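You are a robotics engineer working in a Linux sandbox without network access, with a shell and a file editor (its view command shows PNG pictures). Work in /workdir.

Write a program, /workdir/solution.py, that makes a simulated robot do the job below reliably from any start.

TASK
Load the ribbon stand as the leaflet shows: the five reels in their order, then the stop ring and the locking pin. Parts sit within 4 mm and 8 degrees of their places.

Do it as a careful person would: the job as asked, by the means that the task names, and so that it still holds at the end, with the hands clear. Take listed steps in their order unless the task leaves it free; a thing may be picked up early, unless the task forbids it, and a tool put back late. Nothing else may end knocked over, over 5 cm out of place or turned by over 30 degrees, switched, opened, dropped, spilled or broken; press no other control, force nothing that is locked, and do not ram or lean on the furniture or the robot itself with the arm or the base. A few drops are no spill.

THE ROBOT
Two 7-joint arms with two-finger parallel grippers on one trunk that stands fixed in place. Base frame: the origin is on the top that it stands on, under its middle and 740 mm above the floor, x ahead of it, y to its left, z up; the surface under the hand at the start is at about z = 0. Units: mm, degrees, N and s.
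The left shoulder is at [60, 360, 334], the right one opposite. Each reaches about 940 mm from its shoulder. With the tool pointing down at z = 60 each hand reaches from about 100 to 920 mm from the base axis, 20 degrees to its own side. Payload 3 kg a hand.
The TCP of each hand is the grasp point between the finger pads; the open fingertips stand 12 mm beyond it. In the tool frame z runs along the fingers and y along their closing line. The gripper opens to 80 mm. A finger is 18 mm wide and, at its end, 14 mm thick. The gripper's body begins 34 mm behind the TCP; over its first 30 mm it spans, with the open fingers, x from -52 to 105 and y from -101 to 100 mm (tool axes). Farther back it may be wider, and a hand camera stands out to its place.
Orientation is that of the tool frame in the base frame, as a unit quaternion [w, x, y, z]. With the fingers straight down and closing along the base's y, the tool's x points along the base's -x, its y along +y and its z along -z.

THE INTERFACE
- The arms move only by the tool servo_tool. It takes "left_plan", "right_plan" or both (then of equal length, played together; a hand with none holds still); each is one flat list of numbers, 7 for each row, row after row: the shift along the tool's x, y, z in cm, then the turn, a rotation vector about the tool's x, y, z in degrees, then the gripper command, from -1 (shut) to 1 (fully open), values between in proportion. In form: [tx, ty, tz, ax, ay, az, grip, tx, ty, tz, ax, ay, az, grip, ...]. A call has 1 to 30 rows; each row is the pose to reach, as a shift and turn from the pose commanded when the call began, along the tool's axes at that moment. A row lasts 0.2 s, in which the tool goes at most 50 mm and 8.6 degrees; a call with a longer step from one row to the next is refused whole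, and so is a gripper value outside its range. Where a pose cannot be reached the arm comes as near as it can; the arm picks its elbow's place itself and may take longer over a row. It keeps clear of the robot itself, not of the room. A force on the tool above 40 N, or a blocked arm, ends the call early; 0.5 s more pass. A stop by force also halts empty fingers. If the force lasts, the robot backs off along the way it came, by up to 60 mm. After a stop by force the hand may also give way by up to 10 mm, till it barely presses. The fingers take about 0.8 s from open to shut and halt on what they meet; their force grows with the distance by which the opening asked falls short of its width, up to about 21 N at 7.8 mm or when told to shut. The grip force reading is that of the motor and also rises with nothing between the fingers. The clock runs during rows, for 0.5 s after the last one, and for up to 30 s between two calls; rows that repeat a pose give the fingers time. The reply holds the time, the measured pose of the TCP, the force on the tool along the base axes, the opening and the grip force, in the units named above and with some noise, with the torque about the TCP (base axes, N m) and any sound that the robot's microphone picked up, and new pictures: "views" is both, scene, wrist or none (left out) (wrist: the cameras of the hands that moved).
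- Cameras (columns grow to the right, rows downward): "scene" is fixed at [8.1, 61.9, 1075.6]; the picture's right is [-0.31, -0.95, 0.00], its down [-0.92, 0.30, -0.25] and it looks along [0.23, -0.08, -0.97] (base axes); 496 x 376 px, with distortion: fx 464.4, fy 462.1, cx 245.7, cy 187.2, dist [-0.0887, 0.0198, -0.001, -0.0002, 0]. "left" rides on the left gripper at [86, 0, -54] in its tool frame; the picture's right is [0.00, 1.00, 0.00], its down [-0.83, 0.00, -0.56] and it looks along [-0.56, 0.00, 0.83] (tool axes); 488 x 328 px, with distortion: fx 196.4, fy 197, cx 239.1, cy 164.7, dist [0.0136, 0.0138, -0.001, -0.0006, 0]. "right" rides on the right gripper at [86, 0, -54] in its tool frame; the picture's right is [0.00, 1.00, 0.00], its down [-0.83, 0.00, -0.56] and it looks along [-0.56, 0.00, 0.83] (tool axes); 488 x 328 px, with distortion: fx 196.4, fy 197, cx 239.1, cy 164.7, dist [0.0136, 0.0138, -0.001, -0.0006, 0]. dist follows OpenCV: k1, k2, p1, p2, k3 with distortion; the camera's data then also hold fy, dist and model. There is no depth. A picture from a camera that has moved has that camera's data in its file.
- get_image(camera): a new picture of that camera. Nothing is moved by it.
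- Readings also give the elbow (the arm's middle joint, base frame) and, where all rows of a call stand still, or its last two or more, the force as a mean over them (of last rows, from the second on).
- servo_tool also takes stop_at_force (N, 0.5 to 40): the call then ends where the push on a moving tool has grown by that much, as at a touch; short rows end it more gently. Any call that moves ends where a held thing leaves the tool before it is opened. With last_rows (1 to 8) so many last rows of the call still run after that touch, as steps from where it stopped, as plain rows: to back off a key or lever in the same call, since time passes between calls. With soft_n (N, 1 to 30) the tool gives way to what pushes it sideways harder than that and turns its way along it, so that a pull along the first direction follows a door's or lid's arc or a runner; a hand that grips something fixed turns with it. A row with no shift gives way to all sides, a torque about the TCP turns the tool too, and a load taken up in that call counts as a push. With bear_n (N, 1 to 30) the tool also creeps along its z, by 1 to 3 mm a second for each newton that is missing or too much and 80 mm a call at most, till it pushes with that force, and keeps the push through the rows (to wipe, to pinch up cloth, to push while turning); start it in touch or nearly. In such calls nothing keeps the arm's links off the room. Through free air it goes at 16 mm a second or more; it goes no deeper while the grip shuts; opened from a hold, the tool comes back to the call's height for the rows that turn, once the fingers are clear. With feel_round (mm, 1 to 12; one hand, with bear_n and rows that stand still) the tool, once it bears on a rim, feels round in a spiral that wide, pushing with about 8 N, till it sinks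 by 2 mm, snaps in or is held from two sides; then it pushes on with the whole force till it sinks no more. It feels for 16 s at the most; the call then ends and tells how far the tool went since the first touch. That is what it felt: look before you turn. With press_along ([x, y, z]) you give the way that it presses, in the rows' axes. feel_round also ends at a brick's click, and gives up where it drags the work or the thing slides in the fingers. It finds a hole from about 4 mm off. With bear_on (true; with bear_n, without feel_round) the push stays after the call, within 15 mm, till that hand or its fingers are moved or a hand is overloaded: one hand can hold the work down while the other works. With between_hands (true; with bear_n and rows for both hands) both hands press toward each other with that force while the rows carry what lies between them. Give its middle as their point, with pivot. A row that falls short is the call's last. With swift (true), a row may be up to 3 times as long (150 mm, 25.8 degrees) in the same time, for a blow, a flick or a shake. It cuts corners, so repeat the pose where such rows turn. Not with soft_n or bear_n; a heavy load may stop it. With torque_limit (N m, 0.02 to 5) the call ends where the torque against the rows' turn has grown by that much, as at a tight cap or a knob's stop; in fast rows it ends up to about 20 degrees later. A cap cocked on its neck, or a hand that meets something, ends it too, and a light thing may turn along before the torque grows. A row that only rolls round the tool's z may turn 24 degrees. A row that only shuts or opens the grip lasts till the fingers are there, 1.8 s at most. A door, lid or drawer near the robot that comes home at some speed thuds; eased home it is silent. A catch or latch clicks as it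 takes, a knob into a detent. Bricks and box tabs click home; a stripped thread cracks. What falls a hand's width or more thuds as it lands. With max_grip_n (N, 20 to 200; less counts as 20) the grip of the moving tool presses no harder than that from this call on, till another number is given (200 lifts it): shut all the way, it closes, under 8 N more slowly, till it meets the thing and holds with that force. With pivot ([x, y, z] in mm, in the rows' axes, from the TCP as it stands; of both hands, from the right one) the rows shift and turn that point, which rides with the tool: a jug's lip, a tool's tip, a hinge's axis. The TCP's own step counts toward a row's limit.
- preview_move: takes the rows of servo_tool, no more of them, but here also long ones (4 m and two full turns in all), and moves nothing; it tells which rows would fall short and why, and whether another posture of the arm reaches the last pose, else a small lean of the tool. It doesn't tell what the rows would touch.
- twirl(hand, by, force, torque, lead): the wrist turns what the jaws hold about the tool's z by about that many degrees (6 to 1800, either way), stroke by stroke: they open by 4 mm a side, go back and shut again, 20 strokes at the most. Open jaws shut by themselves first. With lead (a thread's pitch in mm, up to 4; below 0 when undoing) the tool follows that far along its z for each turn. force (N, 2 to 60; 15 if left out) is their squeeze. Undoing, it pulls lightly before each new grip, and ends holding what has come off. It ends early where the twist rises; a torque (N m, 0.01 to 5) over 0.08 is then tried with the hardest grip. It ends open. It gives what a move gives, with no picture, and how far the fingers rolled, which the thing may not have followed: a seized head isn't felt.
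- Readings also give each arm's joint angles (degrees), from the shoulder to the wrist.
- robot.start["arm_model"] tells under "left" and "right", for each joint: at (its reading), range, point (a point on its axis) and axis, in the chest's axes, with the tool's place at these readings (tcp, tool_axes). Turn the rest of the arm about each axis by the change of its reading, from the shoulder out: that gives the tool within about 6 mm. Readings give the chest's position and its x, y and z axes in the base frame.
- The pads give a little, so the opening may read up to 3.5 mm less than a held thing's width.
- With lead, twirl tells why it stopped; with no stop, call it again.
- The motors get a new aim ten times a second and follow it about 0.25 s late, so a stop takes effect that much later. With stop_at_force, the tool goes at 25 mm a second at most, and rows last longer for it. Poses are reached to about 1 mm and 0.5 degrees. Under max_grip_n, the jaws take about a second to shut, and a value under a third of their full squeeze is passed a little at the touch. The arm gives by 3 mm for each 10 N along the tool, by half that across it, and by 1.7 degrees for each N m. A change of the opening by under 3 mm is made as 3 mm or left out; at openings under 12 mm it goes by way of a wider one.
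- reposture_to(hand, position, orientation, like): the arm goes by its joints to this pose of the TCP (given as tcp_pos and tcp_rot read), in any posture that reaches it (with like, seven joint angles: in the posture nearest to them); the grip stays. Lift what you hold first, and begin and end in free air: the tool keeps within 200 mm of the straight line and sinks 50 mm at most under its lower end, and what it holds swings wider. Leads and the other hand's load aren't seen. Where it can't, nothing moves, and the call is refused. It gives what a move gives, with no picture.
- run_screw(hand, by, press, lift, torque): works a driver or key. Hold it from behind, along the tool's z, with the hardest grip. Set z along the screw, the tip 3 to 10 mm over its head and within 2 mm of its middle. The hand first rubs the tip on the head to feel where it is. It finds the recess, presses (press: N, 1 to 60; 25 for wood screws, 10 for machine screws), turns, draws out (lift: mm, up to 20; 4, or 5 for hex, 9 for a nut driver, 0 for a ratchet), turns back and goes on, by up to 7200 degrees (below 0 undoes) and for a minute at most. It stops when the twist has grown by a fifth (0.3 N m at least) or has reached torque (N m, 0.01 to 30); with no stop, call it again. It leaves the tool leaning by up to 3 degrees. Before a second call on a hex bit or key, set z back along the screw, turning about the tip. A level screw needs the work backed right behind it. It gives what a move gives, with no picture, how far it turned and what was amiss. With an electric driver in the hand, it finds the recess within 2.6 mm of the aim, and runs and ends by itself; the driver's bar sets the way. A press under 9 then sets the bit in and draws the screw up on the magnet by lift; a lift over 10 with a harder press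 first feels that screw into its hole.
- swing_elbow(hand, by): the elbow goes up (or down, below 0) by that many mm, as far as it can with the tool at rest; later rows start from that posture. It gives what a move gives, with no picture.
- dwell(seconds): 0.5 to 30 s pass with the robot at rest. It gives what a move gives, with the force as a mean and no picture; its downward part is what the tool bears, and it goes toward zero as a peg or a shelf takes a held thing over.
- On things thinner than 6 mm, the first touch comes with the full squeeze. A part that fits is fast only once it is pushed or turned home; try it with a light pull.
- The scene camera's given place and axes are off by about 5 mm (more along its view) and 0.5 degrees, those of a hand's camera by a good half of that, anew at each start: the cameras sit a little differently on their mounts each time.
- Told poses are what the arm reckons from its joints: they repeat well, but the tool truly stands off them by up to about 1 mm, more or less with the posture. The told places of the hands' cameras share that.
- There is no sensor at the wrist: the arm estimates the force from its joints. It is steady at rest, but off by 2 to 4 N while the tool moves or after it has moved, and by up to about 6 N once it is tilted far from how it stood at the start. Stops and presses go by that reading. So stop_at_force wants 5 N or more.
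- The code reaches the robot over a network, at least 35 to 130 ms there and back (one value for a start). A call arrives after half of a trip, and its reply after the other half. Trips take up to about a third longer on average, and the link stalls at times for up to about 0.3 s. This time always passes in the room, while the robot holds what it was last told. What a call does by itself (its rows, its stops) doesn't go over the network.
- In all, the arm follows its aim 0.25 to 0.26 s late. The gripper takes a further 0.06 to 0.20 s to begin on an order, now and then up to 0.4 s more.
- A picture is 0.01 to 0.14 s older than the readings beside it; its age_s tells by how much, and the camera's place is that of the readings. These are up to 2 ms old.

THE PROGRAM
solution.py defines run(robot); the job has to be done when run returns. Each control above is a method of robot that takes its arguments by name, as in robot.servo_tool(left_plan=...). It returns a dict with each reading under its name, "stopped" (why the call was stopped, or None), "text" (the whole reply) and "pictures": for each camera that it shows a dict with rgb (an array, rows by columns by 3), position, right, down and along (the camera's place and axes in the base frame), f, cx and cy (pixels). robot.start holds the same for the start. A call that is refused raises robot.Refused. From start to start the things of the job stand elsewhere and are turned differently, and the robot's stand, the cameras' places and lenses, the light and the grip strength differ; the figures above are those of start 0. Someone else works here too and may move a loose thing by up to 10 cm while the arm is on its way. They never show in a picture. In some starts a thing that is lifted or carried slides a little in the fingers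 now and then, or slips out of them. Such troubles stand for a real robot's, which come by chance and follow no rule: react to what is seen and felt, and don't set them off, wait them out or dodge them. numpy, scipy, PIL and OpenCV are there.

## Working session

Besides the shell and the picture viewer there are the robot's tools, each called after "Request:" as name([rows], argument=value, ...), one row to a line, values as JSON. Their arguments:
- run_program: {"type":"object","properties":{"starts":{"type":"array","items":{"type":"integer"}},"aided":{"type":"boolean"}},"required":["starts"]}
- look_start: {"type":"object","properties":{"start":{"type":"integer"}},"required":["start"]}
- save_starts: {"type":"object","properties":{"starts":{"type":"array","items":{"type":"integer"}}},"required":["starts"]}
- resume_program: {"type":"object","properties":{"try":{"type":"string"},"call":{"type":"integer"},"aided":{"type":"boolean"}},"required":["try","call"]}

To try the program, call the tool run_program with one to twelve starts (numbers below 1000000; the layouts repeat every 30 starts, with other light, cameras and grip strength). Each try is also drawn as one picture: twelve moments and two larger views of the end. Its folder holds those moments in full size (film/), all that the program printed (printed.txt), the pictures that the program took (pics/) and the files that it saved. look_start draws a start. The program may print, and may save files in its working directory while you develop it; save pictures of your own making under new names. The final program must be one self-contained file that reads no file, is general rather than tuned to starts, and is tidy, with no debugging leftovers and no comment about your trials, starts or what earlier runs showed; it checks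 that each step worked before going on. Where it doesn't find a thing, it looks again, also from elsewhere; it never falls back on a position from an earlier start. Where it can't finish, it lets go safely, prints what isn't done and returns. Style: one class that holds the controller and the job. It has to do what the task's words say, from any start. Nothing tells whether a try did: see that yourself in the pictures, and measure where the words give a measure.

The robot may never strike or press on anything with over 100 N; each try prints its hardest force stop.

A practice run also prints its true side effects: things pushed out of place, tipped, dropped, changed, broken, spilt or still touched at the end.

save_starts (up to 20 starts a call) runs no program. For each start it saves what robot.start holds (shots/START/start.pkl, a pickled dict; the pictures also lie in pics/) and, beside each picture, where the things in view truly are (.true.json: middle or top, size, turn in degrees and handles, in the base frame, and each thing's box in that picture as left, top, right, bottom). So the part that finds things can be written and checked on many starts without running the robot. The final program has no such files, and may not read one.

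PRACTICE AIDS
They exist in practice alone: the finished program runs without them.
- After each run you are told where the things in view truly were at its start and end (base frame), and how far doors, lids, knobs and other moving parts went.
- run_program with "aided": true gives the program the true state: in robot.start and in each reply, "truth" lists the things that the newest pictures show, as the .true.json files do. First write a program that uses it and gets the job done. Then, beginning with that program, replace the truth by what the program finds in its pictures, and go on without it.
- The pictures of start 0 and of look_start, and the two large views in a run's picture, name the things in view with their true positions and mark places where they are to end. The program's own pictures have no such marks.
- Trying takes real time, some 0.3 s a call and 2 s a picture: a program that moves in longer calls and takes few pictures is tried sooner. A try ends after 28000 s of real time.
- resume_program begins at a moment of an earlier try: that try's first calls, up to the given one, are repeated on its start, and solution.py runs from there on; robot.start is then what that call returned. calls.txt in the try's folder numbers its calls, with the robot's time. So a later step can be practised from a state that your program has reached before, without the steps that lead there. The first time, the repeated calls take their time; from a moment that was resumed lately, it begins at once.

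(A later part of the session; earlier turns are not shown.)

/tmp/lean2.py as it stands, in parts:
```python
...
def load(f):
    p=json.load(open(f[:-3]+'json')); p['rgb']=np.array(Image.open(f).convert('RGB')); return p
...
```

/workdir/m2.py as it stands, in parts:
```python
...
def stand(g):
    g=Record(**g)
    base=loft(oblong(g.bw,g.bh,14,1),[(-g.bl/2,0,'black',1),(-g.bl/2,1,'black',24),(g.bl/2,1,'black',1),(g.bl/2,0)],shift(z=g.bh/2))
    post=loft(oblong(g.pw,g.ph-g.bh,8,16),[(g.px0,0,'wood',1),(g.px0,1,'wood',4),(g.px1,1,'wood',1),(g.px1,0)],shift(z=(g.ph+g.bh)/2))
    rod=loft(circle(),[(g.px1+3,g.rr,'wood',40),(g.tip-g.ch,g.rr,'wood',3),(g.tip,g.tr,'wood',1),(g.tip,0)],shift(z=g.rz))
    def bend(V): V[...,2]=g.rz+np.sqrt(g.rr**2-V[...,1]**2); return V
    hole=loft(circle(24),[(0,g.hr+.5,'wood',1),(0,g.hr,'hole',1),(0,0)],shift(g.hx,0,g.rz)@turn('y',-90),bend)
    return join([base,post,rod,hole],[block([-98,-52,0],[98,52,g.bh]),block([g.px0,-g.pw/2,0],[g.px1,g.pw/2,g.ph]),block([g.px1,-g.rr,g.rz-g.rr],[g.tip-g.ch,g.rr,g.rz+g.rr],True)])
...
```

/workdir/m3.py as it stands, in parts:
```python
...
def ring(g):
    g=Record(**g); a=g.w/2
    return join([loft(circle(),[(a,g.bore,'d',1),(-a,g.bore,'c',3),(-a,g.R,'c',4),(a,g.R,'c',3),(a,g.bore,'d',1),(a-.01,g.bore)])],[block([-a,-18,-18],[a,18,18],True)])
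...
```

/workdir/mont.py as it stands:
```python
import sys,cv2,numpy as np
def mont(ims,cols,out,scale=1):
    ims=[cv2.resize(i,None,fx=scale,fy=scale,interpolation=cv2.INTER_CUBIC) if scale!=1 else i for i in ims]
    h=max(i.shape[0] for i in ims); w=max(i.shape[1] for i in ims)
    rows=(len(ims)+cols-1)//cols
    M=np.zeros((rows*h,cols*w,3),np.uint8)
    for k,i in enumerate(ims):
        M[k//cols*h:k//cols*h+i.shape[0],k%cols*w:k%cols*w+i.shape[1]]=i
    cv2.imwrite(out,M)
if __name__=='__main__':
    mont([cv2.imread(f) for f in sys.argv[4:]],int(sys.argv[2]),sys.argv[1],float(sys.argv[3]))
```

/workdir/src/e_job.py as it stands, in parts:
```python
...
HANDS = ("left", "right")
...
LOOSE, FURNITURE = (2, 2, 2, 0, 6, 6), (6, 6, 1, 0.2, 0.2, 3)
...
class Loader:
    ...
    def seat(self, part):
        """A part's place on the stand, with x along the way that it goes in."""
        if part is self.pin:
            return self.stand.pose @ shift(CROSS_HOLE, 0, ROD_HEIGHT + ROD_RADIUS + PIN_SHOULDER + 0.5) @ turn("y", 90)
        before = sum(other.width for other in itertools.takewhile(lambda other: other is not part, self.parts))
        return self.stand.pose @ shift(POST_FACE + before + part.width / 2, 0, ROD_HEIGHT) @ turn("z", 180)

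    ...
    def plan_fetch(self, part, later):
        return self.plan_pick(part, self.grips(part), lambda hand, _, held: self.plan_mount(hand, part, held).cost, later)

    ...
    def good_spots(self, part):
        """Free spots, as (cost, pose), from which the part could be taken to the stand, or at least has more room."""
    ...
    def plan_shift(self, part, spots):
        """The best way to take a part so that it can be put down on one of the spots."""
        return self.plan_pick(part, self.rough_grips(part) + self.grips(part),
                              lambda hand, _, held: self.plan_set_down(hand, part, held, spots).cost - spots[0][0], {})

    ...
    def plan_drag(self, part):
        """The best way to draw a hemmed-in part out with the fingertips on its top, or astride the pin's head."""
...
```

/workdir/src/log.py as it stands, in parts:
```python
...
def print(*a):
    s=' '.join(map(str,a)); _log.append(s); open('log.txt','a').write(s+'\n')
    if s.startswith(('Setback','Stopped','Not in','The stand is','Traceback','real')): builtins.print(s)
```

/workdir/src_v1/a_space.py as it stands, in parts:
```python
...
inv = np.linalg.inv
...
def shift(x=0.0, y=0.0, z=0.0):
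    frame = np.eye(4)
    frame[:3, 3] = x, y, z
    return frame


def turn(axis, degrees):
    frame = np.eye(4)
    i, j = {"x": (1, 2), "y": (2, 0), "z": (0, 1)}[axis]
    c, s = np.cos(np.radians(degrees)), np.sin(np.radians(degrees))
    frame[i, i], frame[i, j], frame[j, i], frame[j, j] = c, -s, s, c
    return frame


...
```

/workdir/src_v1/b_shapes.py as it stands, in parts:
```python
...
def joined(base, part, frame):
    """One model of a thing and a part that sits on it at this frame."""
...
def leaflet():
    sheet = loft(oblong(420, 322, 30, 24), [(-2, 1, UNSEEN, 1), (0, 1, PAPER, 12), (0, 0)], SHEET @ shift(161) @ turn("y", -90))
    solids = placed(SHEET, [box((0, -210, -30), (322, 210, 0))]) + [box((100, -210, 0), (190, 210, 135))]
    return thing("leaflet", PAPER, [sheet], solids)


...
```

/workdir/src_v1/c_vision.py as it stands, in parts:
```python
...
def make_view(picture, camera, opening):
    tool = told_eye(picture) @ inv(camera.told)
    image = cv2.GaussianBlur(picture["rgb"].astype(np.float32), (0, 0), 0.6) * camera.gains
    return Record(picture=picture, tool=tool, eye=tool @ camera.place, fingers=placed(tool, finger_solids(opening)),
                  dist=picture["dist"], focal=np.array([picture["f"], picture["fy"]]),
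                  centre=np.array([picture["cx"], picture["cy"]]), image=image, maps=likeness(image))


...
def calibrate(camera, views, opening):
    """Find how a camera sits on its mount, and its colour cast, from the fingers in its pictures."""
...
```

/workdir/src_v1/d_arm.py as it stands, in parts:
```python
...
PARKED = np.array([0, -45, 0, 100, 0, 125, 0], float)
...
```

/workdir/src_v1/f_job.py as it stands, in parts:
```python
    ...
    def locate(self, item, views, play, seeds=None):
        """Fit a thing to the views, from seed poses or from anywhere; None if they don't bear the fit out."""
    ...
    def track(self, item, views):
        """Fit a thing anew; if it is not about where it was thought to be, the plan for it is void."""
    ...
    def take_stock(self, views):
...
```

```bash
cd /workdir; P=runs/064_start259/pics; python3 mont.py v/a259.png 3 1 $P/269_left.png $P/276_right.png $P/283_left.png $P/285_left.png $P/287_left.png $P/307_left.png $P/323_left.png $P/328_left.png $P/341_left.png $P/345_left.png $P/371_right.png $P/391_right.png; cat src/spy.py; cat src/fake.py; cat $P/323_left.json; ls runs/064_start257/pics | grep png | tail -60 | tr '\n' ' '; nproc
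```

```text
import pickle, time, traceback
class Spy:
    def __init__(s,robot):
        s.r=robot; s.start=robot.start; s.Refused=robot.Refused; s.calls=[]; s.truth={}; s.boards=[]; s.note(robot.start)
    def note(s,rep):
        for t in rep.get('truth') or []:
            if t['name']=='parts board':
                s.boards=[b for b in s.boards if norm(np.subtract(b['centre'],t['centre']))>120]+[t]
            else: s.truth[t['name']]=t
    def __getattr__(s,name):
        f=getattr(s.r,name)
        def g(**kw):
            try: rep=f(**kw)
            except s.Refused as e:
                s.calls.append((name,kw,str(e))); print('REFUSED',name,e); raise
            s.calls.append((name,kw,rep)); s.note(rep)
            if rep.get("stopped") and "as much as was asked" not in rep["stopped"]: print('  [%d] stopped:'%len(s.calls),rep['stopped'][:200])
            elif 'out of reach' in rep.get('text',''): print('  [%d] text:'%len(s.calls),[l for l in rep['text'].splitlines() if 'out of reach' in l])
            return rep
        return g
    def save(s): pickle.dump((s.start,s.calls),open('calls.pkl','wb'))
def spied(body):
    def run(robot):
        spy=Spy(robot); t=time.time(); c=time.process_time()
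        try: body(spy)
        except Exception: print(traceback.format_exc())
        spy.save(); print('real %.0f cpu %.0f calls %d pics %d'%(time.time()-t,time.process_time()-c,len(spy.calls),sum(c[0]=='get_image' for c in spy.calls)))
    return run


def faked(robot):
    L=logged(Loader(robot),robot); done=set(); adv=L.advance; rng=np.random.default_rng(int(abs(robot.start['left_tcp_pos'][0]*10)))
    def g():
        part=next(p for p in L.parts if not p.home); k=[p is part for p in L.parts].index(True)
        phase='load' if L.load else 'rod' if part.on_rod else 'loose'
        if not L.stale and (k,phase) in ((1,'loose'),(2,'load'),(3,'rod'),(5,'load'),(6,'load')) and (k,phase) not in done:
            done.add((k,phase)); L.withdraw()
            for _ in range(500):
                Q=L.stand.pose@nudge(np.r_[rng.uniform(50,100)*circle()[rng.integers(48)],0,0,0,rng.uniform(-15,15)])
                if distance(L.room(L.stand,part)[1:],carry(Q,L.stand.centres)).min()>2: break
            else: Q=L.stand.pose@shift(25)
            print('Setback FAKE',k,phase,step_between(L.stand.pose,Q)); L.put(L.stand,Q)
        elif (k,phase)==(6,'load') and (6,'load') in done and not L.stale and L.setbacks>0:
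            print('Setback FAKE give up'); L.setbacks=13; raise RuntimeError('fake')
        adv()
    L.advance=g
    try: L.run()
    finally: save_states()
run=spied(faked)
{"position": [486.5, 369.7, 177.9], "right": [0.8344, 0.5512, 0.0061], "down": [0.23, -0.3582, 0.9049], "along": [0.5009, -0.7537, -0.4256], "f": 196.4, "cx": 239.1, "cy": 164.7, "fy": 197.0, "dist": [0.0136, 0.0138, -0.001, -0.0006, 0], "model": "radial", "age_s": 0.104}168_right.png 173_right.png 175_right.png 178_right.png 192_right.png 194_right.png 197_left.png 199_left.png 205_right.png 207_right.png 209_right.png 219_right.png 221_right.png 235_left.png 247_right.png 252_right.png 254_right.png 256_right.png 263_right.png 266_right.png 276_right.png 284_right.png 290_left.png 292_left.png 294_left.png 302_left.png 318_right.png 320_right.png 322_right.png 330_right.png 332_right.png 343_right.png 351_right.png 355_right.png 358_right.png 360_right.png 368_right.png 370_right.png 381_right.png 389_right.png 392_right.png 396_right.png 398_right.png 408_right.png 410_right.png 417_right.png 420_right.png 422_right.png 428_right.png 432_right.png 434_right.png 443_left.png 449_right.png 452_right.png 461_left.png 463_left.png 472_right.png 479_left.png 481_left.png 491_right.png 2
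```

View /workdir/v/a259.png

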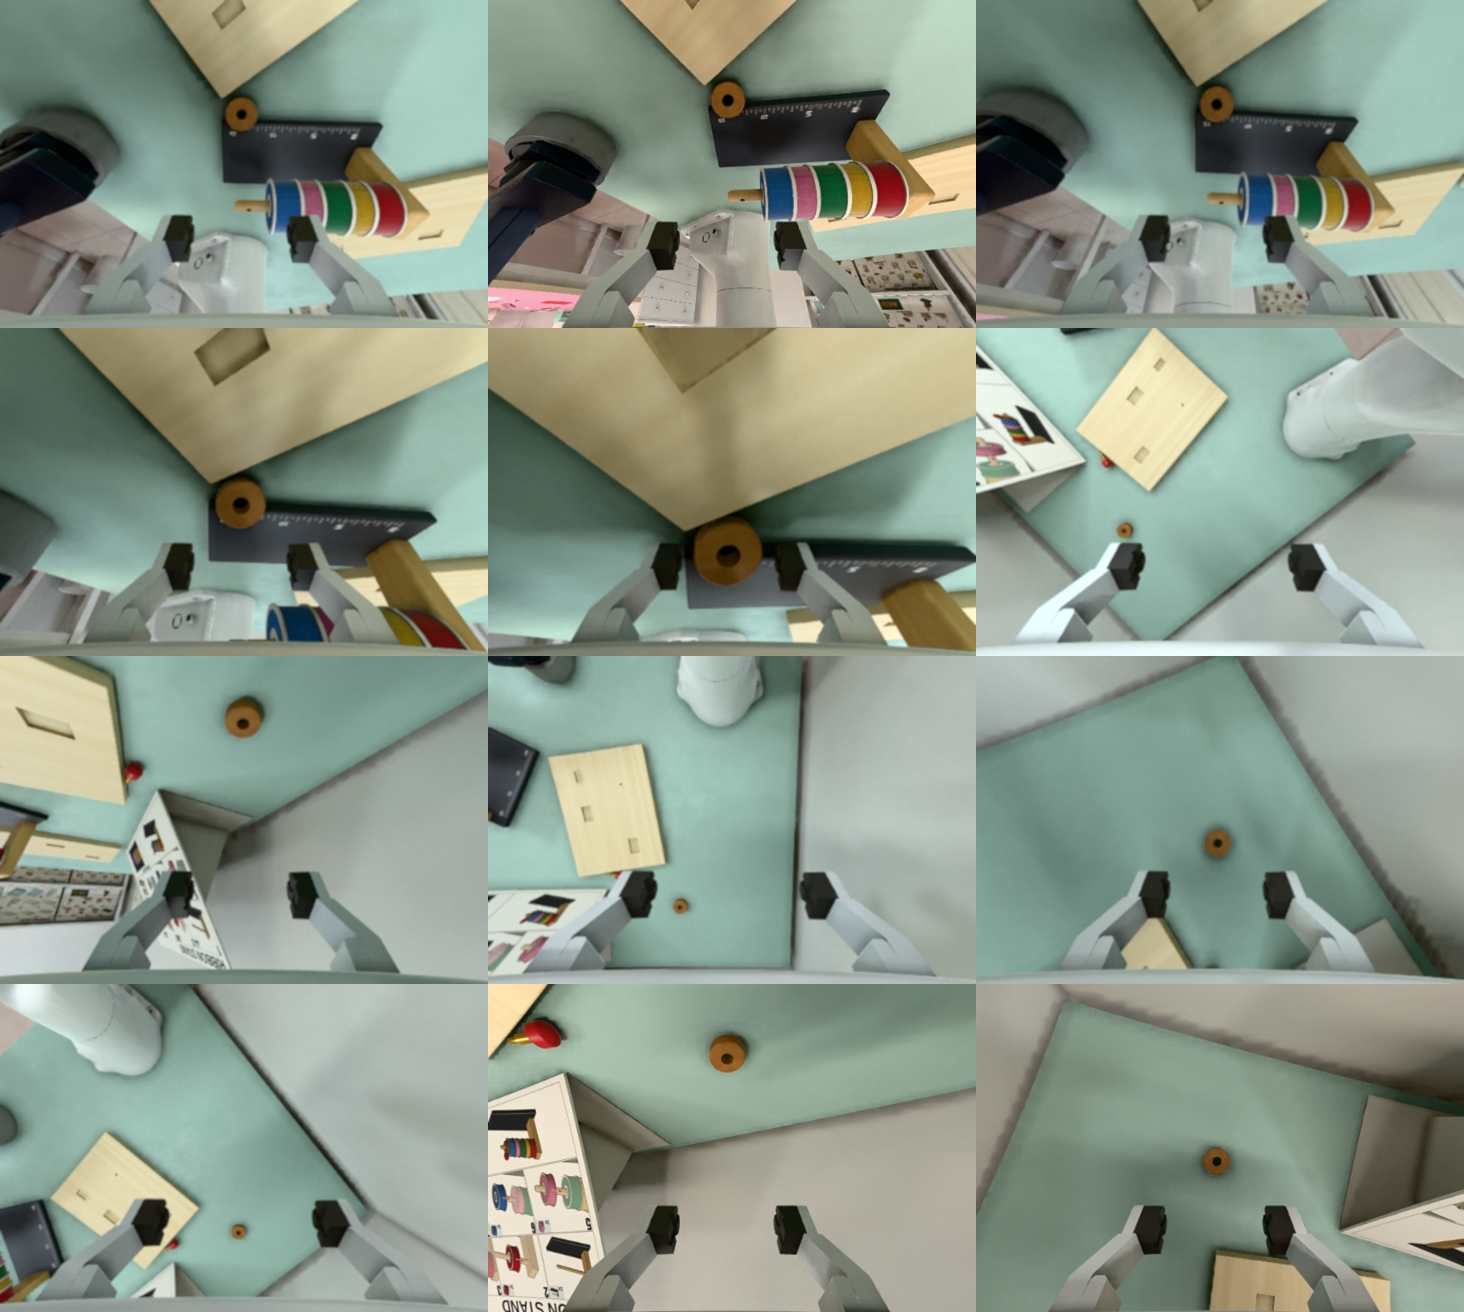

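```bash
cd /workdir; cat devlib.py | head -60; cat src/truth.py; ls runs/064_start259/pics | grep png | head -12; sed -n 256,346p runs/064_start259/calls.txt | awk '{printf "%s %s %s | ", $1,$2,$4}'; ls shots | head -40 | tr '\n' ' '
```

```text
import pickle,json,time,sys,glob,os
def source(files='a_space b_shapes c_vision d_arm e_job f_job g_job'.split()):
    import os
    return ''.join(open(f'/workdir/'+os.environ.get('SRC','src')+f'/{f}.py').read() for f in files)
exec(compile(source(),'/workdir/built.py','exec')); open('/workdir/built.py','w').write(source())
from mont import mont
exec(open('/workdir/src/truth.py').read())
def view_of(pic,tool=np.eye(4),opening=80,mount=np.eye(4)):
    told=inv(tool)@told_eye(pic); v=make_view(pic,Record(told=told,place=told@mount,gains=np.ones(3,np.float32)),opening); v.rgb=pic['rgb']; return v
def grid_rays(v,sc=2):
    H,W=v.image.shape[:2]; uv=np.stack(np.meshgrid((np.arange(W*sc)+.5)/sc-.5,(np.arange(H*sc)+.5)/sc-.5),-1)
    K=np.array([[v.focal[0],0,v.centre[0]],[0,v.focal[1],v.centre[1]],[0,0,1]])
    p=cv2.undistortPoints(uv.reshape(-1,1,2),K,np.array(v.dist)).reshape(uv.shape)
    return np.dstack([p,np.ones(p.shape[:2])])@v.eye[:3,:3].T
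def big(v,sc=2): return cv2.resize(v.rgb[:,:,::-1],None,fx=sc,fy=sc,interpolation=cv2.INTER_CUBIC)
def overlay(v,solids,sc=2,im=None,col=(255,0,255)):
    im=big(v,sc) if im is None else im; R=grid_rays(v,sc)
    for s in solids:
        m=np.isfinite(first_hit([s],v.eye[:3,3],R)).astype(np.uint8); im[(m-cv2.erode(m,np.ones((3,3))))>0]=col
    return im
def run_dir(d,s=None): return sorted(glob.glob('/workdir/runs/%s_start%s'%('*' if d is None else '%03d'%d,'*' if s is None else s)))[0]
def calls_of(d,s=None): return pickle.load(open(run_dir(d,s)+'/calls.pkl','rb'))
def load_run(d,s=None,mounts=None):
    st,C=calls_of(d,s); last=st; V=[]
    for i,(n,k,r) in enumerate(C):
        if isinstance(r,str): continue
        if n=='get_image':
            h=k['camera']
            if h=='scene': continue
            w,x,y,z=last[h+'_tcp_rot']; T=shift(*last[h+'_tcp_pos']); T[:3,:3]=Rotation.from_quat([x,y,z,w]).as_matrix()
            v=view_of(r['pictures'][h],T,last[h+'_gripper_width'],nudge((mounts or {}).get(h,np.zeros(6)))); v.hand=h; v.call=i+1; v.width=last[h+'_gripper_width']; v.pic=r['pictures'][h]
            v.truth={t['name']:t for t in r.get('truth') or []}; v.boards=[t for t in r.get('truth') or [] if t['name']=='parts board']; V.append(v)
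        elif 'time' in r: last=r
    return V
def show(v,item,pose,others=[],sc=4,half=60,im=None):
    pts,uv,n,ln,col=outline(item,pose,v,others); im=big(v,sc) if im is None else im
    for p in uv: cv2.circle(im,tuple(np.round(((p+.5)*sc-.5)*16).astype(int)),16,(255,0,255),-1,cv2.LINE_AA,4)
    if not half: return im
    c=np.clip(uv.mean(0) if len(uv) else v.centre,half,np.array(v.image.shape[1::-1])-half).astype(int)
    return im[(c[1]-half)*sc:(c[1]+half)*sc,(c[0]-half)*sc:(c[0]+half)*sc]

def tool_of(r,h):
    w,x,y,z=r[h+'_tcp_rot']; T=shift(*r[h+'_tcp_pos']); T[:3,:3]=Rotation.from_quat([x,y,z,w]).as_matrix(); return T
def cal_run(d,s=None):
    """views of a run, calibrated as the program does"""
    st,C=calls_of(d,s); V=load_run(d,s); cams={}
    for h in HANDS:
        told=inv(tool_of(st,h))@told_eye(st['pictures'][h]); cam=cams[h]=Record(told=told,place=told,gains=np.ones(3,np.float32))
        f=f'/workdir/v/cam_{run_dir(d,s).split("start")[-1]}_{h}.pkl'
        if os.path.exists(f): cams[h]=pickle.load(open(f,'rb')); continue
        cam.share=calibrate(cam,[make_view(v.pic,cam,v.width) for v in V[:4] if v.hand==h],80.); pickle.dump(cam,open(f,'wb'))
    for v in V: vars(v).update(vars(make_view(v.pic,cams[v.hand],v.width)))
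    return V,cams,st
PAL=np.array([(0,0,255),(0,215,255),(0,140,0),(200,120,255),(255,60,0),(0,60,130),(0,255,150),(0,130,255),(150,200,235),(40,40,40),(255,255,255),(0,0,0),(170,200,150)],np.float32)
def classes(v):
    m=v.maps.copy(); m[WHITE]=0; m[BRASS]*=.45; return (PAL[m.argmax(0)]*m.max(0)[...,None]+(1-m.max(0)[...,None])*np.array([128,0,128])).astype(np.uint8)
def world(s,upto=0):
    st,C=calls_of(None,s); L=Loader(Record(start=st,Refused=KeyError)); L.reading=dict(st)
    for h in HANDS: L.reading[h+'_joint angles']=PARKED
    P,L.bounds=pickle.load(open(f'/workdir/v/world{s}.pkl','rb'))
def true_pose(t):
    n=t['name']; c=t['centre']
    if n=='ribbon stand': return shift(c[0],c[1],c[2]-59)@turn('z',t['yaw'])
    if n=='parts board': return shift(c[0],c[1],0)@turn('z',t['yaw']+90)
    if n=='stand leaflet': return shift(c[0],c[1],0)@turn('z',t['yaw']+90)@shift(-96)
    if n=='locking pin': return shift(*c)@turn('z',t['yaw']-90)@turn('y',90-t['tilt'])@shift(-(PIN_TIP-23))
    return shift(*c)@turn('z',t['yaw']+90)@turn('y',90-t['tilt'])
def true_name(item): return {'stand':'ribbon stand','leaflet':'stand leaflet','board':'parts board'}.get(item.name,item.name.replace(' reel',' ribbon reel'))

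000_left.png
000_right.png
000_scene.png
008_right.png
011_right.png
014_left.png
017_left.png
023_right.png
026_right.png
028_right.png
038_right.png
041_right.png
256 518.6 reposture_to | 257 520.7 reposture_to | 258 526.5 servo_tool | 259 531.7 servo_tool | 260 532.6 servo_tool | 261 533.8 servo_tool | 262 534.8 servo_tool | 263 536.7 servo_tool | 264 569.1 reposture_to | 265 570.7 reposture_to | 266 572.1 servo_tool | 267 572.1 get_image | 268 574.6 reposture_to | 269 574.6 get_image | 270 576.1 reposture_to | 271 577.6 reposture_to | 272 579.7 reposture_to | 273 581.0 servo_tool | 274 581.1 get_image | 275 583.1 reposture_to | 276 585.1 reposture_to | 277 585.1 get_image | 278 593.9 reposture_to | 279 596.0 reposture_to | 280 598.0 reposture_to | 281 599.4 servo_tool | 282 599.4 get_image | 283 631.4 reposture_to | 284 633.4 reposture_to | 285 634.8 servo_tool | 286 634.9 get_image | 287 636.7 reposture_to | 288 636.8 get_image | 289 638.6 reposture_to | 290 640.5 reposture_to | 291 640.5 get_image | 292 642.2 reposture_to | 293 642.3 get_image | 294 674.1 reposture_to | 295 676.4 reposture_to | 296 678.2 reposture_to | 297 679.5 servo_tool | 298 679.6 get_image | 299 712.2 reposture_to | 300 713.4 servo_tool | 301 713.4 get_image | 302 717.1 reposture_to | 303 717.2 get_image | 304 720.0 reposture_to | 305 721.9 reposture_to | 306 722.0 get_image | 307 725.1 reposture_to | 308 725.1 get_image | 309 757.0 reposture_to | 310 758.8 reposture_to | 311 758.9 get_image | 312 760.9 reposture_to | 313 762.8 reposture_to | 314 762.9 get_image | 315 764.9 reposture_to | 316 767.8 reposture_to | 317 767.8 get_image | 318 770.1 reposture_to | 319 770.1 get_image | 320 801.9 reposture_to | 321 804.0 reposture_to | 322 806.3 reposture_to | 323 808.6 reposture_to | 324 810.0 servo_tool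 | 325 810.1 get_image | 326 842.1 reposture_to | 327 844.7 reposture_to | 328 846.0 reposture_to | 329 848.3 servo_tool | 330 848.4 get_image | 331 850.2 reposture_to | 332 850.2 get_image | 333 852.1 reposture_to | 334 853.9 reposture_to | 335 854.0 get_image | 336 856.5 reposture_to | 337 856.5 get_image | 338 888.9 reposture_to | 339 891.6 reposture_to | 340 893.2 reposture_to | 341 894.9 reposture_to | 342 896.3 servo_tool | 343 896.4 get_image | 344 927.6 reposture_to | 345 929.8 reposture_to | 346 932.0 reposture_to | 0 1 10 11 12 13 14 15 16 17 18 19 2 20 21 22 23 24 25 26 27 28 29 3 4 5 6 7 8 9 
```

Request:
save_starts(starts=[257,259])

```text
shots/257: start.pkl, pics/000_scene.true.json, pics/000_right.true.json, pics/000_left.true.json
shots/259: start.pkl, pics/000_scene.true.json, pics/000_right.true.json, pics/000_left.true.json
```

```bash
cd /workdir; cat > offl.py <<'EOF'
from devlib import *
np.set_printoptions(suppress=True,linewidth=200,precision=1)
def pic_of(run,name):
    d=json.load(open(f'{run}/pics/{name}.json')); d['rgb']=cv2.imread(f'{run}/pics/{name}.png')[:,:,::-1].copy(); return d
def setup(run,s):
    st=pickle.load(open(f'/workdir/shots/{s}/start.pkl','rb'))
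    L=Loader(Record(start=st,Refused=KeyError)); L.reading=dict(st)
    for h in HANDS: L.reading[h+'_joint angles']=PARKED
    names=sorted(os.path.basename(f)[:-4] for f in glob.glob(run+'/pics/*.png') if not os.path.basename(f).startswith('000'))
    V=[]
    for h in ('right','left'):
        cam=L.cameras[h]; P=[pic_of(run,n) for n in names[:4] if n.endswith(h)]
        calibrate(cam,[make_view(p,cam,80.) for p in P],80.); V+=[make_view(p,cam,80.) for p in P]
    L.take_stock(V)
    return L,names
def vw(L,run,n,op=80.): return make_view(pic_of(run,n),L.cameras[n.split('_')[1]],op)
def home(L,k):
    for part in L.parts[:k]:
        L.stand=joined(L.stand,part,inv(L.stand.pose)@L.seat(part)); part.home,part.on_rod,part.pose=True,False,None
def ps(P): return 'None' if P is None else '%s axis %s'%(P[:3,3],np.round(P[:3,0]*100))
EOF
cat > z1.py <<'EOF'
from offl import *
run='runs/064_start259'; L,names=setup(run,259); home(L,5); ring=L.parts[5]
print(L.bounds[0].frame[:3,3]-L.bounds[0].half, L.bounds[1].frame[:3,3]-L.bounds[1].half)
for surv,close in ((['255_left','257_left','261_right','263_right'],['269_left','276_right','283_left']),(['307_left','309_left','314_right','317_right'],['323_left']),(['328_left','330_left','333_right','335_right'],['341_left']),(['356_right','359_right','362_left','364_left'],['371_right']),(['377_right','379_right','382_left','384_left'],['391_right'])):
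    V=[vw(L,run,n) for n in surv]; L.take_stock(V); print('survey',ps(ring.pose)); print('  pin',ps(L.pin.pose))
    for k in range(3):
        P=L.locate(ring,V,LOOSE); print('   again',ps(P),L.last)
    for n in close:
        v=vw(L,run,n,52); 
        try: L.track(ring,[v]); m='ok'
        except RuntimeError as e: m=str(e)
        print(' ',n,ps(ring.pose),m,L.last)
EOF
time python3 z1.py
```

```text
[  730. -2000.     0.] [-2000.   540.     0.]
survey [217.7 -49.1  16.2] axis [-21. -63. -74.]
  pin [480.8 116.7   9.8] axis [-31. -95.  -0.]
   again [216.6 -49.4   8.1] axis [  0.  -0. 100.] (np.float64(0.5594405594405595), np.float64(0.7811921149015981), np.float64(589.4929821970726), [0.56, 0.49, 0.52, 0.54, 0.47, 0.57, 0.45, 0.46, 461.0, 460.0, 456.0, 453.0, 490.0, 493.0, 488.0, 480.0])
   again [216.4 -49.5   7.9] axis [  -0.    0. -100.] (np.float64(0.5298245614035088), np.float64(0.7764039228139172), np.float64(579.5984063634689), [0.4, 0.27, 0.53, 0.52, 0.44, 0.5, 0.48, 0.41, 358.0, 382.0, 450.0, 452.0, 483.0, 479.0, 489.0, 497.0])
   again [216.5 -49.5   7.9] axis [  -0.    0. -100.] (np.float64(0.5105633802816901), np.float64(0.7827132436456258), np.float64(583.4335630384844), [0.42, 0.43, 0.5, 0.51, 0.48, 0.47, 0.46, 0.46, 351.0, 360.0, 447.0, 457.0, 466.0, 467.0, 487.0, 485.0])
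  269_left [218.3 -47.3  15.2] axis [-19. -60. -78.] ok (np.float64(0.75), np.float64(0.9398507810908745), np.float64(729.5080855270369), [0.75, 0.7, 0.51, 0.31, 686.0, 704.0, 673.0, 486.0])
  276_right [218.6 -49.7  15. ] axis [-21. -55. -81.] ok (np.float64(0.9230769230769231), np.float64(0.964563098864236), np.float64(828.9025253674859), [0.92, 0.88, 0.57, 0.64, 800.0, 814.0, 747.0, 712.0])
  283_left [218.4 -47.5  15.5] axis [-34. -53. -78.] ok (np.float64(0.7596153846153846), np.float64(0.9632055360125926), np.float64(788.9716314537354), [0.76, 0.74, 0.46, 0.38, 760.0, 759.0, 721.0, 592.0])
survey [556.5 260.3  12.8] axis [-34.  -6. -94.]
  pin [480.2 117.9  12.2] axis [-25. -95.  17.]
   again [557.5 261.2  12.3] axis [-27.  13. -95.] (np.float64(0.7251461988304093), np.float64(0.6156682304125166), np.float64(318.7284684278606), [0.4, 0.47, 0.67, 0.65, 0.4, 0.49, 0.73, 0.65, 198.0, 204.0, 173.0, 169.0, 211.0, 196.0, 196.0, 191.0])
   again [556.6 261.3  13.8] axis [-32.  11. -94.] (np.float64(0.7159763313609467), np.float64(0.6160270512814712), np.float64(317.22921811074), [0.42, 0.41, 0.69, 0.66, 0.45, 0.44, 0.72, 0.63, 197.0, 202.0, 162.0, 159.0, 206.0, 210.0, 195.0, 200.0])
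   again [556.1 260.4  13.7] axis [-36. -18. -91.] (np.float64(0.6863905325443787), np.float64(0.60587384107116), np.float64(314.21868779391644), [0.4, 0.4, 0.69, 0.66, 0.4, 0.4, 0.64, 0.69, 200.0, 199.0, 170.0, 172.0, 208.0, 207.0, 192.0, 190.0])
  323_left [562.1 260.4   6. ] axis [  -0.    0. -100.] the stop ring has moved (np.float64(0.9213483146067416), np.float64(0.6394607236884692), np.float64(998.9675814156503), [0.92, 0.9, 0.71, 0.7, 639.0, 618.0, 576.0, 618.0])
survey [559.9 260.3  11. ] axis [-33.   3. -94.]
  pin [481.9 117.5  10.7] axis [-19. -98.  -0.]
   again [560.7 260.8   7.8] axis [  -0.    0. -100.] (np.float64(0.769811320754717), np.float64(0.49974826629628966), np.float64(507.6628150018162), [0.33, 0.78, 0.77, 0.77, 0.34, 0.54, 0.58, 0.65, 253.0, 246.0, 254.0, 238.0, 268.0, 293.0, 282.0, 278.0])
   again [560.1 260.5  10.3] axis [-26. -13. -96.] (np.float64(0.7452471482889734), np.float64(0.6077036667735884), np.float64(469.73437338423054), [0.77, 0.4, 0.78, 0.75, 0.6, 0.37, 0.6, 0.75, 254.0, 258.0, 241.0, 250.0, 291.0, 259.0, 286.0, 285.0])
   again [560.6 260.6   7.8] axis [  -0.    0. -100.] (np.float64(0.7894736842105263), np.float64(0.4956798422087845), np.float64(507.2152815020697), [0.4, 0.79, 0.78, 0.74, 0.37, 0.49, 0.58, 0.62, 271.0, 251.0, 249.0, 248.0, 263.0, 281.0, 287.0, 295.0])
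  341_left [562.8 261.4   6.1] axis [  -0.   -0. -100.] the stop ring has moved (np.float64(0.8020833333333334), np.float64(0.8617343901991402), np.float64(473.6378103982074), [0.8, 0.79, 0.67, 0.78, 408.0, 409.0, 381.0, 376.0])
survey [554.1 262.7  18.1] axis [-87.  48.   9.]
  pin [481.4 116.7   9.8] axis [-33. -95.  -0.]
   again [558.3 261.1  11.7] axis [-29.  11. -95.] (np.float64(0.6287425149700598), np.float64(0.6075027123409054), np.float64(320.9220881396433), [0.41, 0.44, 0.55, 0.62, 0.52, 0.48, 0.63, 0.6, 198.0, 190.0, 169.0, 171.0, 192.0, 200.0, 195.0, 188.0])
   again [556.7 261.7  14.2] axis [-30.  31. -90.] (np.float64(0.6242424242424243), np.float64(0.616117885444779), np.float64(309.18686800759565), [0.4, 0.39, 0.64, 0.58, 0.53, 0.46, 0.62, 0.59, 202.0, 200.0, 162.0, 173.0, 203.0, 202.0, 190.0, 203.0])
   again [557.4 261.8  13.1] axis [-30.  27. -92.] (np.float64(0.5975609756097561), np.float64(0.6396080925829294), np.float64(307.82012461966224), [0.39, 0.38, 0.6, 0.65, 0.52, 0.52, 0.56, 0.6, 201.0, 201.0, 169.0, 165.0, 195.0, 193.0, 198.0, 197.0])
  371_right [554.  263.8  17.8] axis [-95.  31.   0.] the stop ring has moved (np.float64(0.449438202247191), np.float64(0.6515753638078097), np.float64(1047.4992703753283), [0.45, 0.31, 0.48, 0.31, 683.0, 744.0, 649.0, 726.0])
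survey [559.2 259.8  10.1] axis [22. 16. 96.]
  pin [481.4 118.   10.3] axis [-21. -98.  -0.]
   again [558.8 259.6  11.2] axis [-31.  -3. -95.] (np.float64(0.5992366412213741), np.float64(0.5917207267348715), np.float64(481.25744945965806), [0.69, 0.34, 0.68, 0.69, 0.5, 0.41, 0.6, 0.52, 235.0, 274.0, 235.0, 231.0, 280.0, 272.0, 285.0, 281.0])
   again [559.2 260.   10.9] axis [-31.  11. -95.] (np.float64(0.5924528301886792), np.float64(0.5722579733341581), np.float64(484.835042926098), [0.69, 0.43, 0.67, 0.68, 0.52, 0.41, 0.59, 0.57, 242.0, 276.0, 241.0, 242.0, 273.0, 290.0, 277.0, 290.0])
   again [558.7 259.5  11.5] axis [-30.  -8. -95.] (np.float64(0.5945945945945946), np.float64(0.6021651313591699), np.float64(478.0492673693218), [0.43, 0.43, 0.69, 0.67, 0.4, 0.43, 0.58, 0.59, 279.0, 271.0, 236.0, 237.0, 282.0, 280.0, 284.0, 288.0])
  391_right [563.6 259.5   6.6] axis [  0.   0. 100.] the stop ring has moved (np.float64(0.9895833333333334), np.float64(0.8568409427847792), np.float64(493.09828108469253), [0.99, 0.97, 0.86, 0.93, 423.0, 439.0, 420.0, 423.0])
real	1m3.160s
user	1m2.805s
sys	0m0.476s
```

```bash
cd /workdir; cat > z2.py <<'EOF'
from offl import *
run='runs/064_start259'; L,names=setup(run,259); home(L,5); ring=L.parts[5]
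L.take_stock([vw(L,run,n) for n in ['307_left','309_left','314_right','317_right']])
print('stand',ps(L.stand.pose),'leaflet',ps(L.leaflet.pose))
import copy
d={k:v for k,v in vars(L).items() if k not in('robot','viewpoints','troubles','overview')}
pickle.dump(d,open('v/L259.pkl','wb'))
L.hand='left'
for P in (shift(562,260,6)@turn('y',90),shift(562,260,6)@turn('y',-90)):
    ring.pose=P; t=time.time(); later={}
    plan=L.plan_fetch(ring,later); print('fetch',plan.cost,later,time.time()-t)
    spots=L.good_spots(ring); print([(round(c,1),ps(s)) for c,s in spots],time.time()-t)
    print('shift',L.plan_shift(ring,spots).cost,time.time()-t)
    print('drag',L.plan_drag(ring).cost,time.time()-t)
EOF
time python3 z2.py
```

```text
stand [ 255.  -135.9    0. ] axis [-89.  45.   0.] leaflet [ 520.7 -128.7    0. ] axis [100.   0.   0.]
fetch inf {(45, 180): [inf, inf]} 0.2808504104614258
[(np.float64(1.2), '[440.  -60.   17.8] axis [  0. 100.   0.]'), (np.float64(1.2), '[440.  -60.   17.8] axis [  -0. -100.    0.]'), (np.float64(1.3), '[560.  260.   17.8] axis [-71.  71.   0.]'), (np.float64(1.3), '[560.  260.   17.8] axis [ 71. -71.   0.]'), (np.float64(1.3), '[560.  260.   17.8] axis [-71. -71.   0.]'), (np.float64(1.3), '[560.  260.   17.8] axis [71. 71.  0.]'), (np.float64(1.3), '[440.  -60.   17.8] axis [100.   0.   0.]'), (np.float64(1.3), '[440.  -60.   17.8] axis [-100.    0.    0.]')] 14.808552026748657
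shift inf 30.174323081970215
drag inf 30.265445470809937
fetch inf {(45, 180): [inf, inf]} 0.27539753913879395
[(np.float64(1.2), '[440.  -60.   17.8] axis [  0. 100.   0.]'), (np.float64(1.2), '[440.  -60.   17.8] axis [  -0. -100.    0.]'), (np.float64(1.3), '[560.  260.   17.8] axis [-71.  71.   0.]'), (np.float64(1.3), '[560.  260.   17.8] axis [ 71. -71.   0.]'), (np.float64(1.3), '[560.  260.   17.8] axis [-71. -71.   0.]'), (np.float64(1.3), '[560.  260.   17.8] axis [71. 71.  0.]'), (np.float64(1.3), '[440.  -60.   17.8] axis [100.   0.   0.]'), (np.float64(1.3), '[440.  -60.   17.8] axis [-100.    0.    0.]')] 14.526914358139038
shift inf 29.477638483047485
drag inf 29.572609663009644
real	1m18.497s
user	1m18.487s
sys	0m0.184s
```

```bash
cd /workdir; cat feas2.py; echo -----; cat mc8.py; ls v/*.pkl | head -80 | tr '\n' ' '
```

```text
from devlib import *
np.set_printoptions(suppress=True,linewidth=190,precision=0)
for s in eval(sys.argv[1]):
    L=world(s); t=time.process_time(); out='%d yaw %.0f:'%(s,heading(L.stand.pose))
    for p in L.parts:
        out+=' ||'+chain(L,p)[2:].replace('pick ','').replace(' [0 0]','')
        p.pose=L.seat(p)@shift(-(L.depth(p)-p.width-8)*(p is not L.pin)); p.on_rod=True; q=L.plan_push(p); out+='/%.1f'%q.cost*int(q.cost>2)
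        L.stand=joined(L.stand,p,inv(L.stand.pose)@L.seat(p)); p.pose=None; p.on_rod=False
    print(out,'t%.0f'%(time.process_time()-t),flush=True)
-----
from mc7 import *
for seed in eval(sys.argv[1]):
    s,L,p,flat=scene(seed); P=p.pose; out='%d %s %s'%(seed,p.name,(inv(L.stand.pose)@P)[:2,3]); k=[q is p for q in L.parts].index(True)
    for j in (k-1,k-2,k-3,0):
        L=world(s,j); p=L.parts[k]; p.pose=P
        for q in L.parts[j:k]: q.pose=None
        r=L.plan_pick(p,L.rough_grips(p),lambda *a:0,{}); out+=' %d:%.0f'%(j,r.cost)
        if r.cost<np.inf: break
    print(out,flush=True)
v/L259.pkl v/cam_0_left.pkl v/cam_0_right.pkl v/cam_107_left.pkl v/cam_107_right.pkl v/cam_111_left.pkl v/cam_111_right.pkl v/cam_173_left.pkl v/cam_173_right.pkl v/cam_1_left.pkl v/cam_1_right.pkl v/cam_2_left.pkl v/cam_2_right.pkl v/cam_30_left.pkl v/cam_30_right.pkl v/cam_31_left.pkl v/cam_31_right.pkl v/cam_32_left.pkl v/cam_32_right.pkl v/cam_33_left.pkl v/cam_33_right.pkl v/cam_34_left.pkl v/cam_34_right.pkl v/cam_35_left.pkl v/cam_35_right.pkl v/cam_36_left.pkl v/cam_36_right.pkl v/cam_37_left.pkl v/cam_37_right.pkl v/cam_38_left.pkl v/cam_38_right.pkl v/cam_39_left.pkl v/cam_39_right.pkl v/cam_40_left.pkl v/cam_40_right.pkl v/cam_41_left.pkl v/cam_41_right.pkl v/cam_42_left.pkl v/cam_42_right.pkl v/cam_43_left.pkl v/cam_43_right.pkl v/cam_44_left.pkl v/cam_44_right.pkl v/cam_45_left.pkl v/cam_45_right.pkl v/cam_46_left.pkl v/cam_46_right.pkl v/cam_47_left.pkl v/cam_47_right.pkl v/cam_48_left.pkl v/cam_48_right.pkl v/cam_49_left.pkl v/cam_49_right.pkl v/cam_50_left.pkl v/cam_50_right.pkl v/cam_51_left.pkl v/cam_51_right.pkl v/cam_52_left.pkl v/cam_52_right.pkl v/cam_53_left.pkl v/cam_53_right.pkl v/cam_54_left.pkl v/cam_54_right.pkl v/cam_55_left.pkl v/cam_55_right.pkl v/cam_56_left.pkl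 v/cam_56_right.pkl v/cam_57_left.pkl v/cam_57_right.pkl v/cam_58_left.pkl v/cam_58_right.pkl v/cam_59_left.pkl v/cam_59_right.pkl v/cam_93_left.pkl v/cam_93_right.pkl v/pins.pkl v/s2_0.pkl v/s2_1.pkl v/stock30.pkl v/stock31.pkl 
```

```bash
cd /workdir; P=runs/064_start257/pics; python3 mont.py v/a257.png 3 1 $P/343_right.png $P/351_right.png $P/355_right.png $P/358_right.png $P/360_right.png $P/368_right.png $P/370_right.png $P/381_right.png $P/389_right.png $P/392_right.png $P/396_right.png $P/398_right.png;  python3 mont.py v/b257.png 3 1 $P/408_right.png $P/410_right.png $P/417_right.png $P/420_right.png $P/422_right.png $P/428_right.png $P/432_right.png $P/434_right.png $P/443_left.png $P/449_right.png $P/452_right.png $P/461_left.png $P/463_left.png $P/472_right.png $P/479_left.png $P/481_left.png $P/491_right.png
```

```text
(no output)
```

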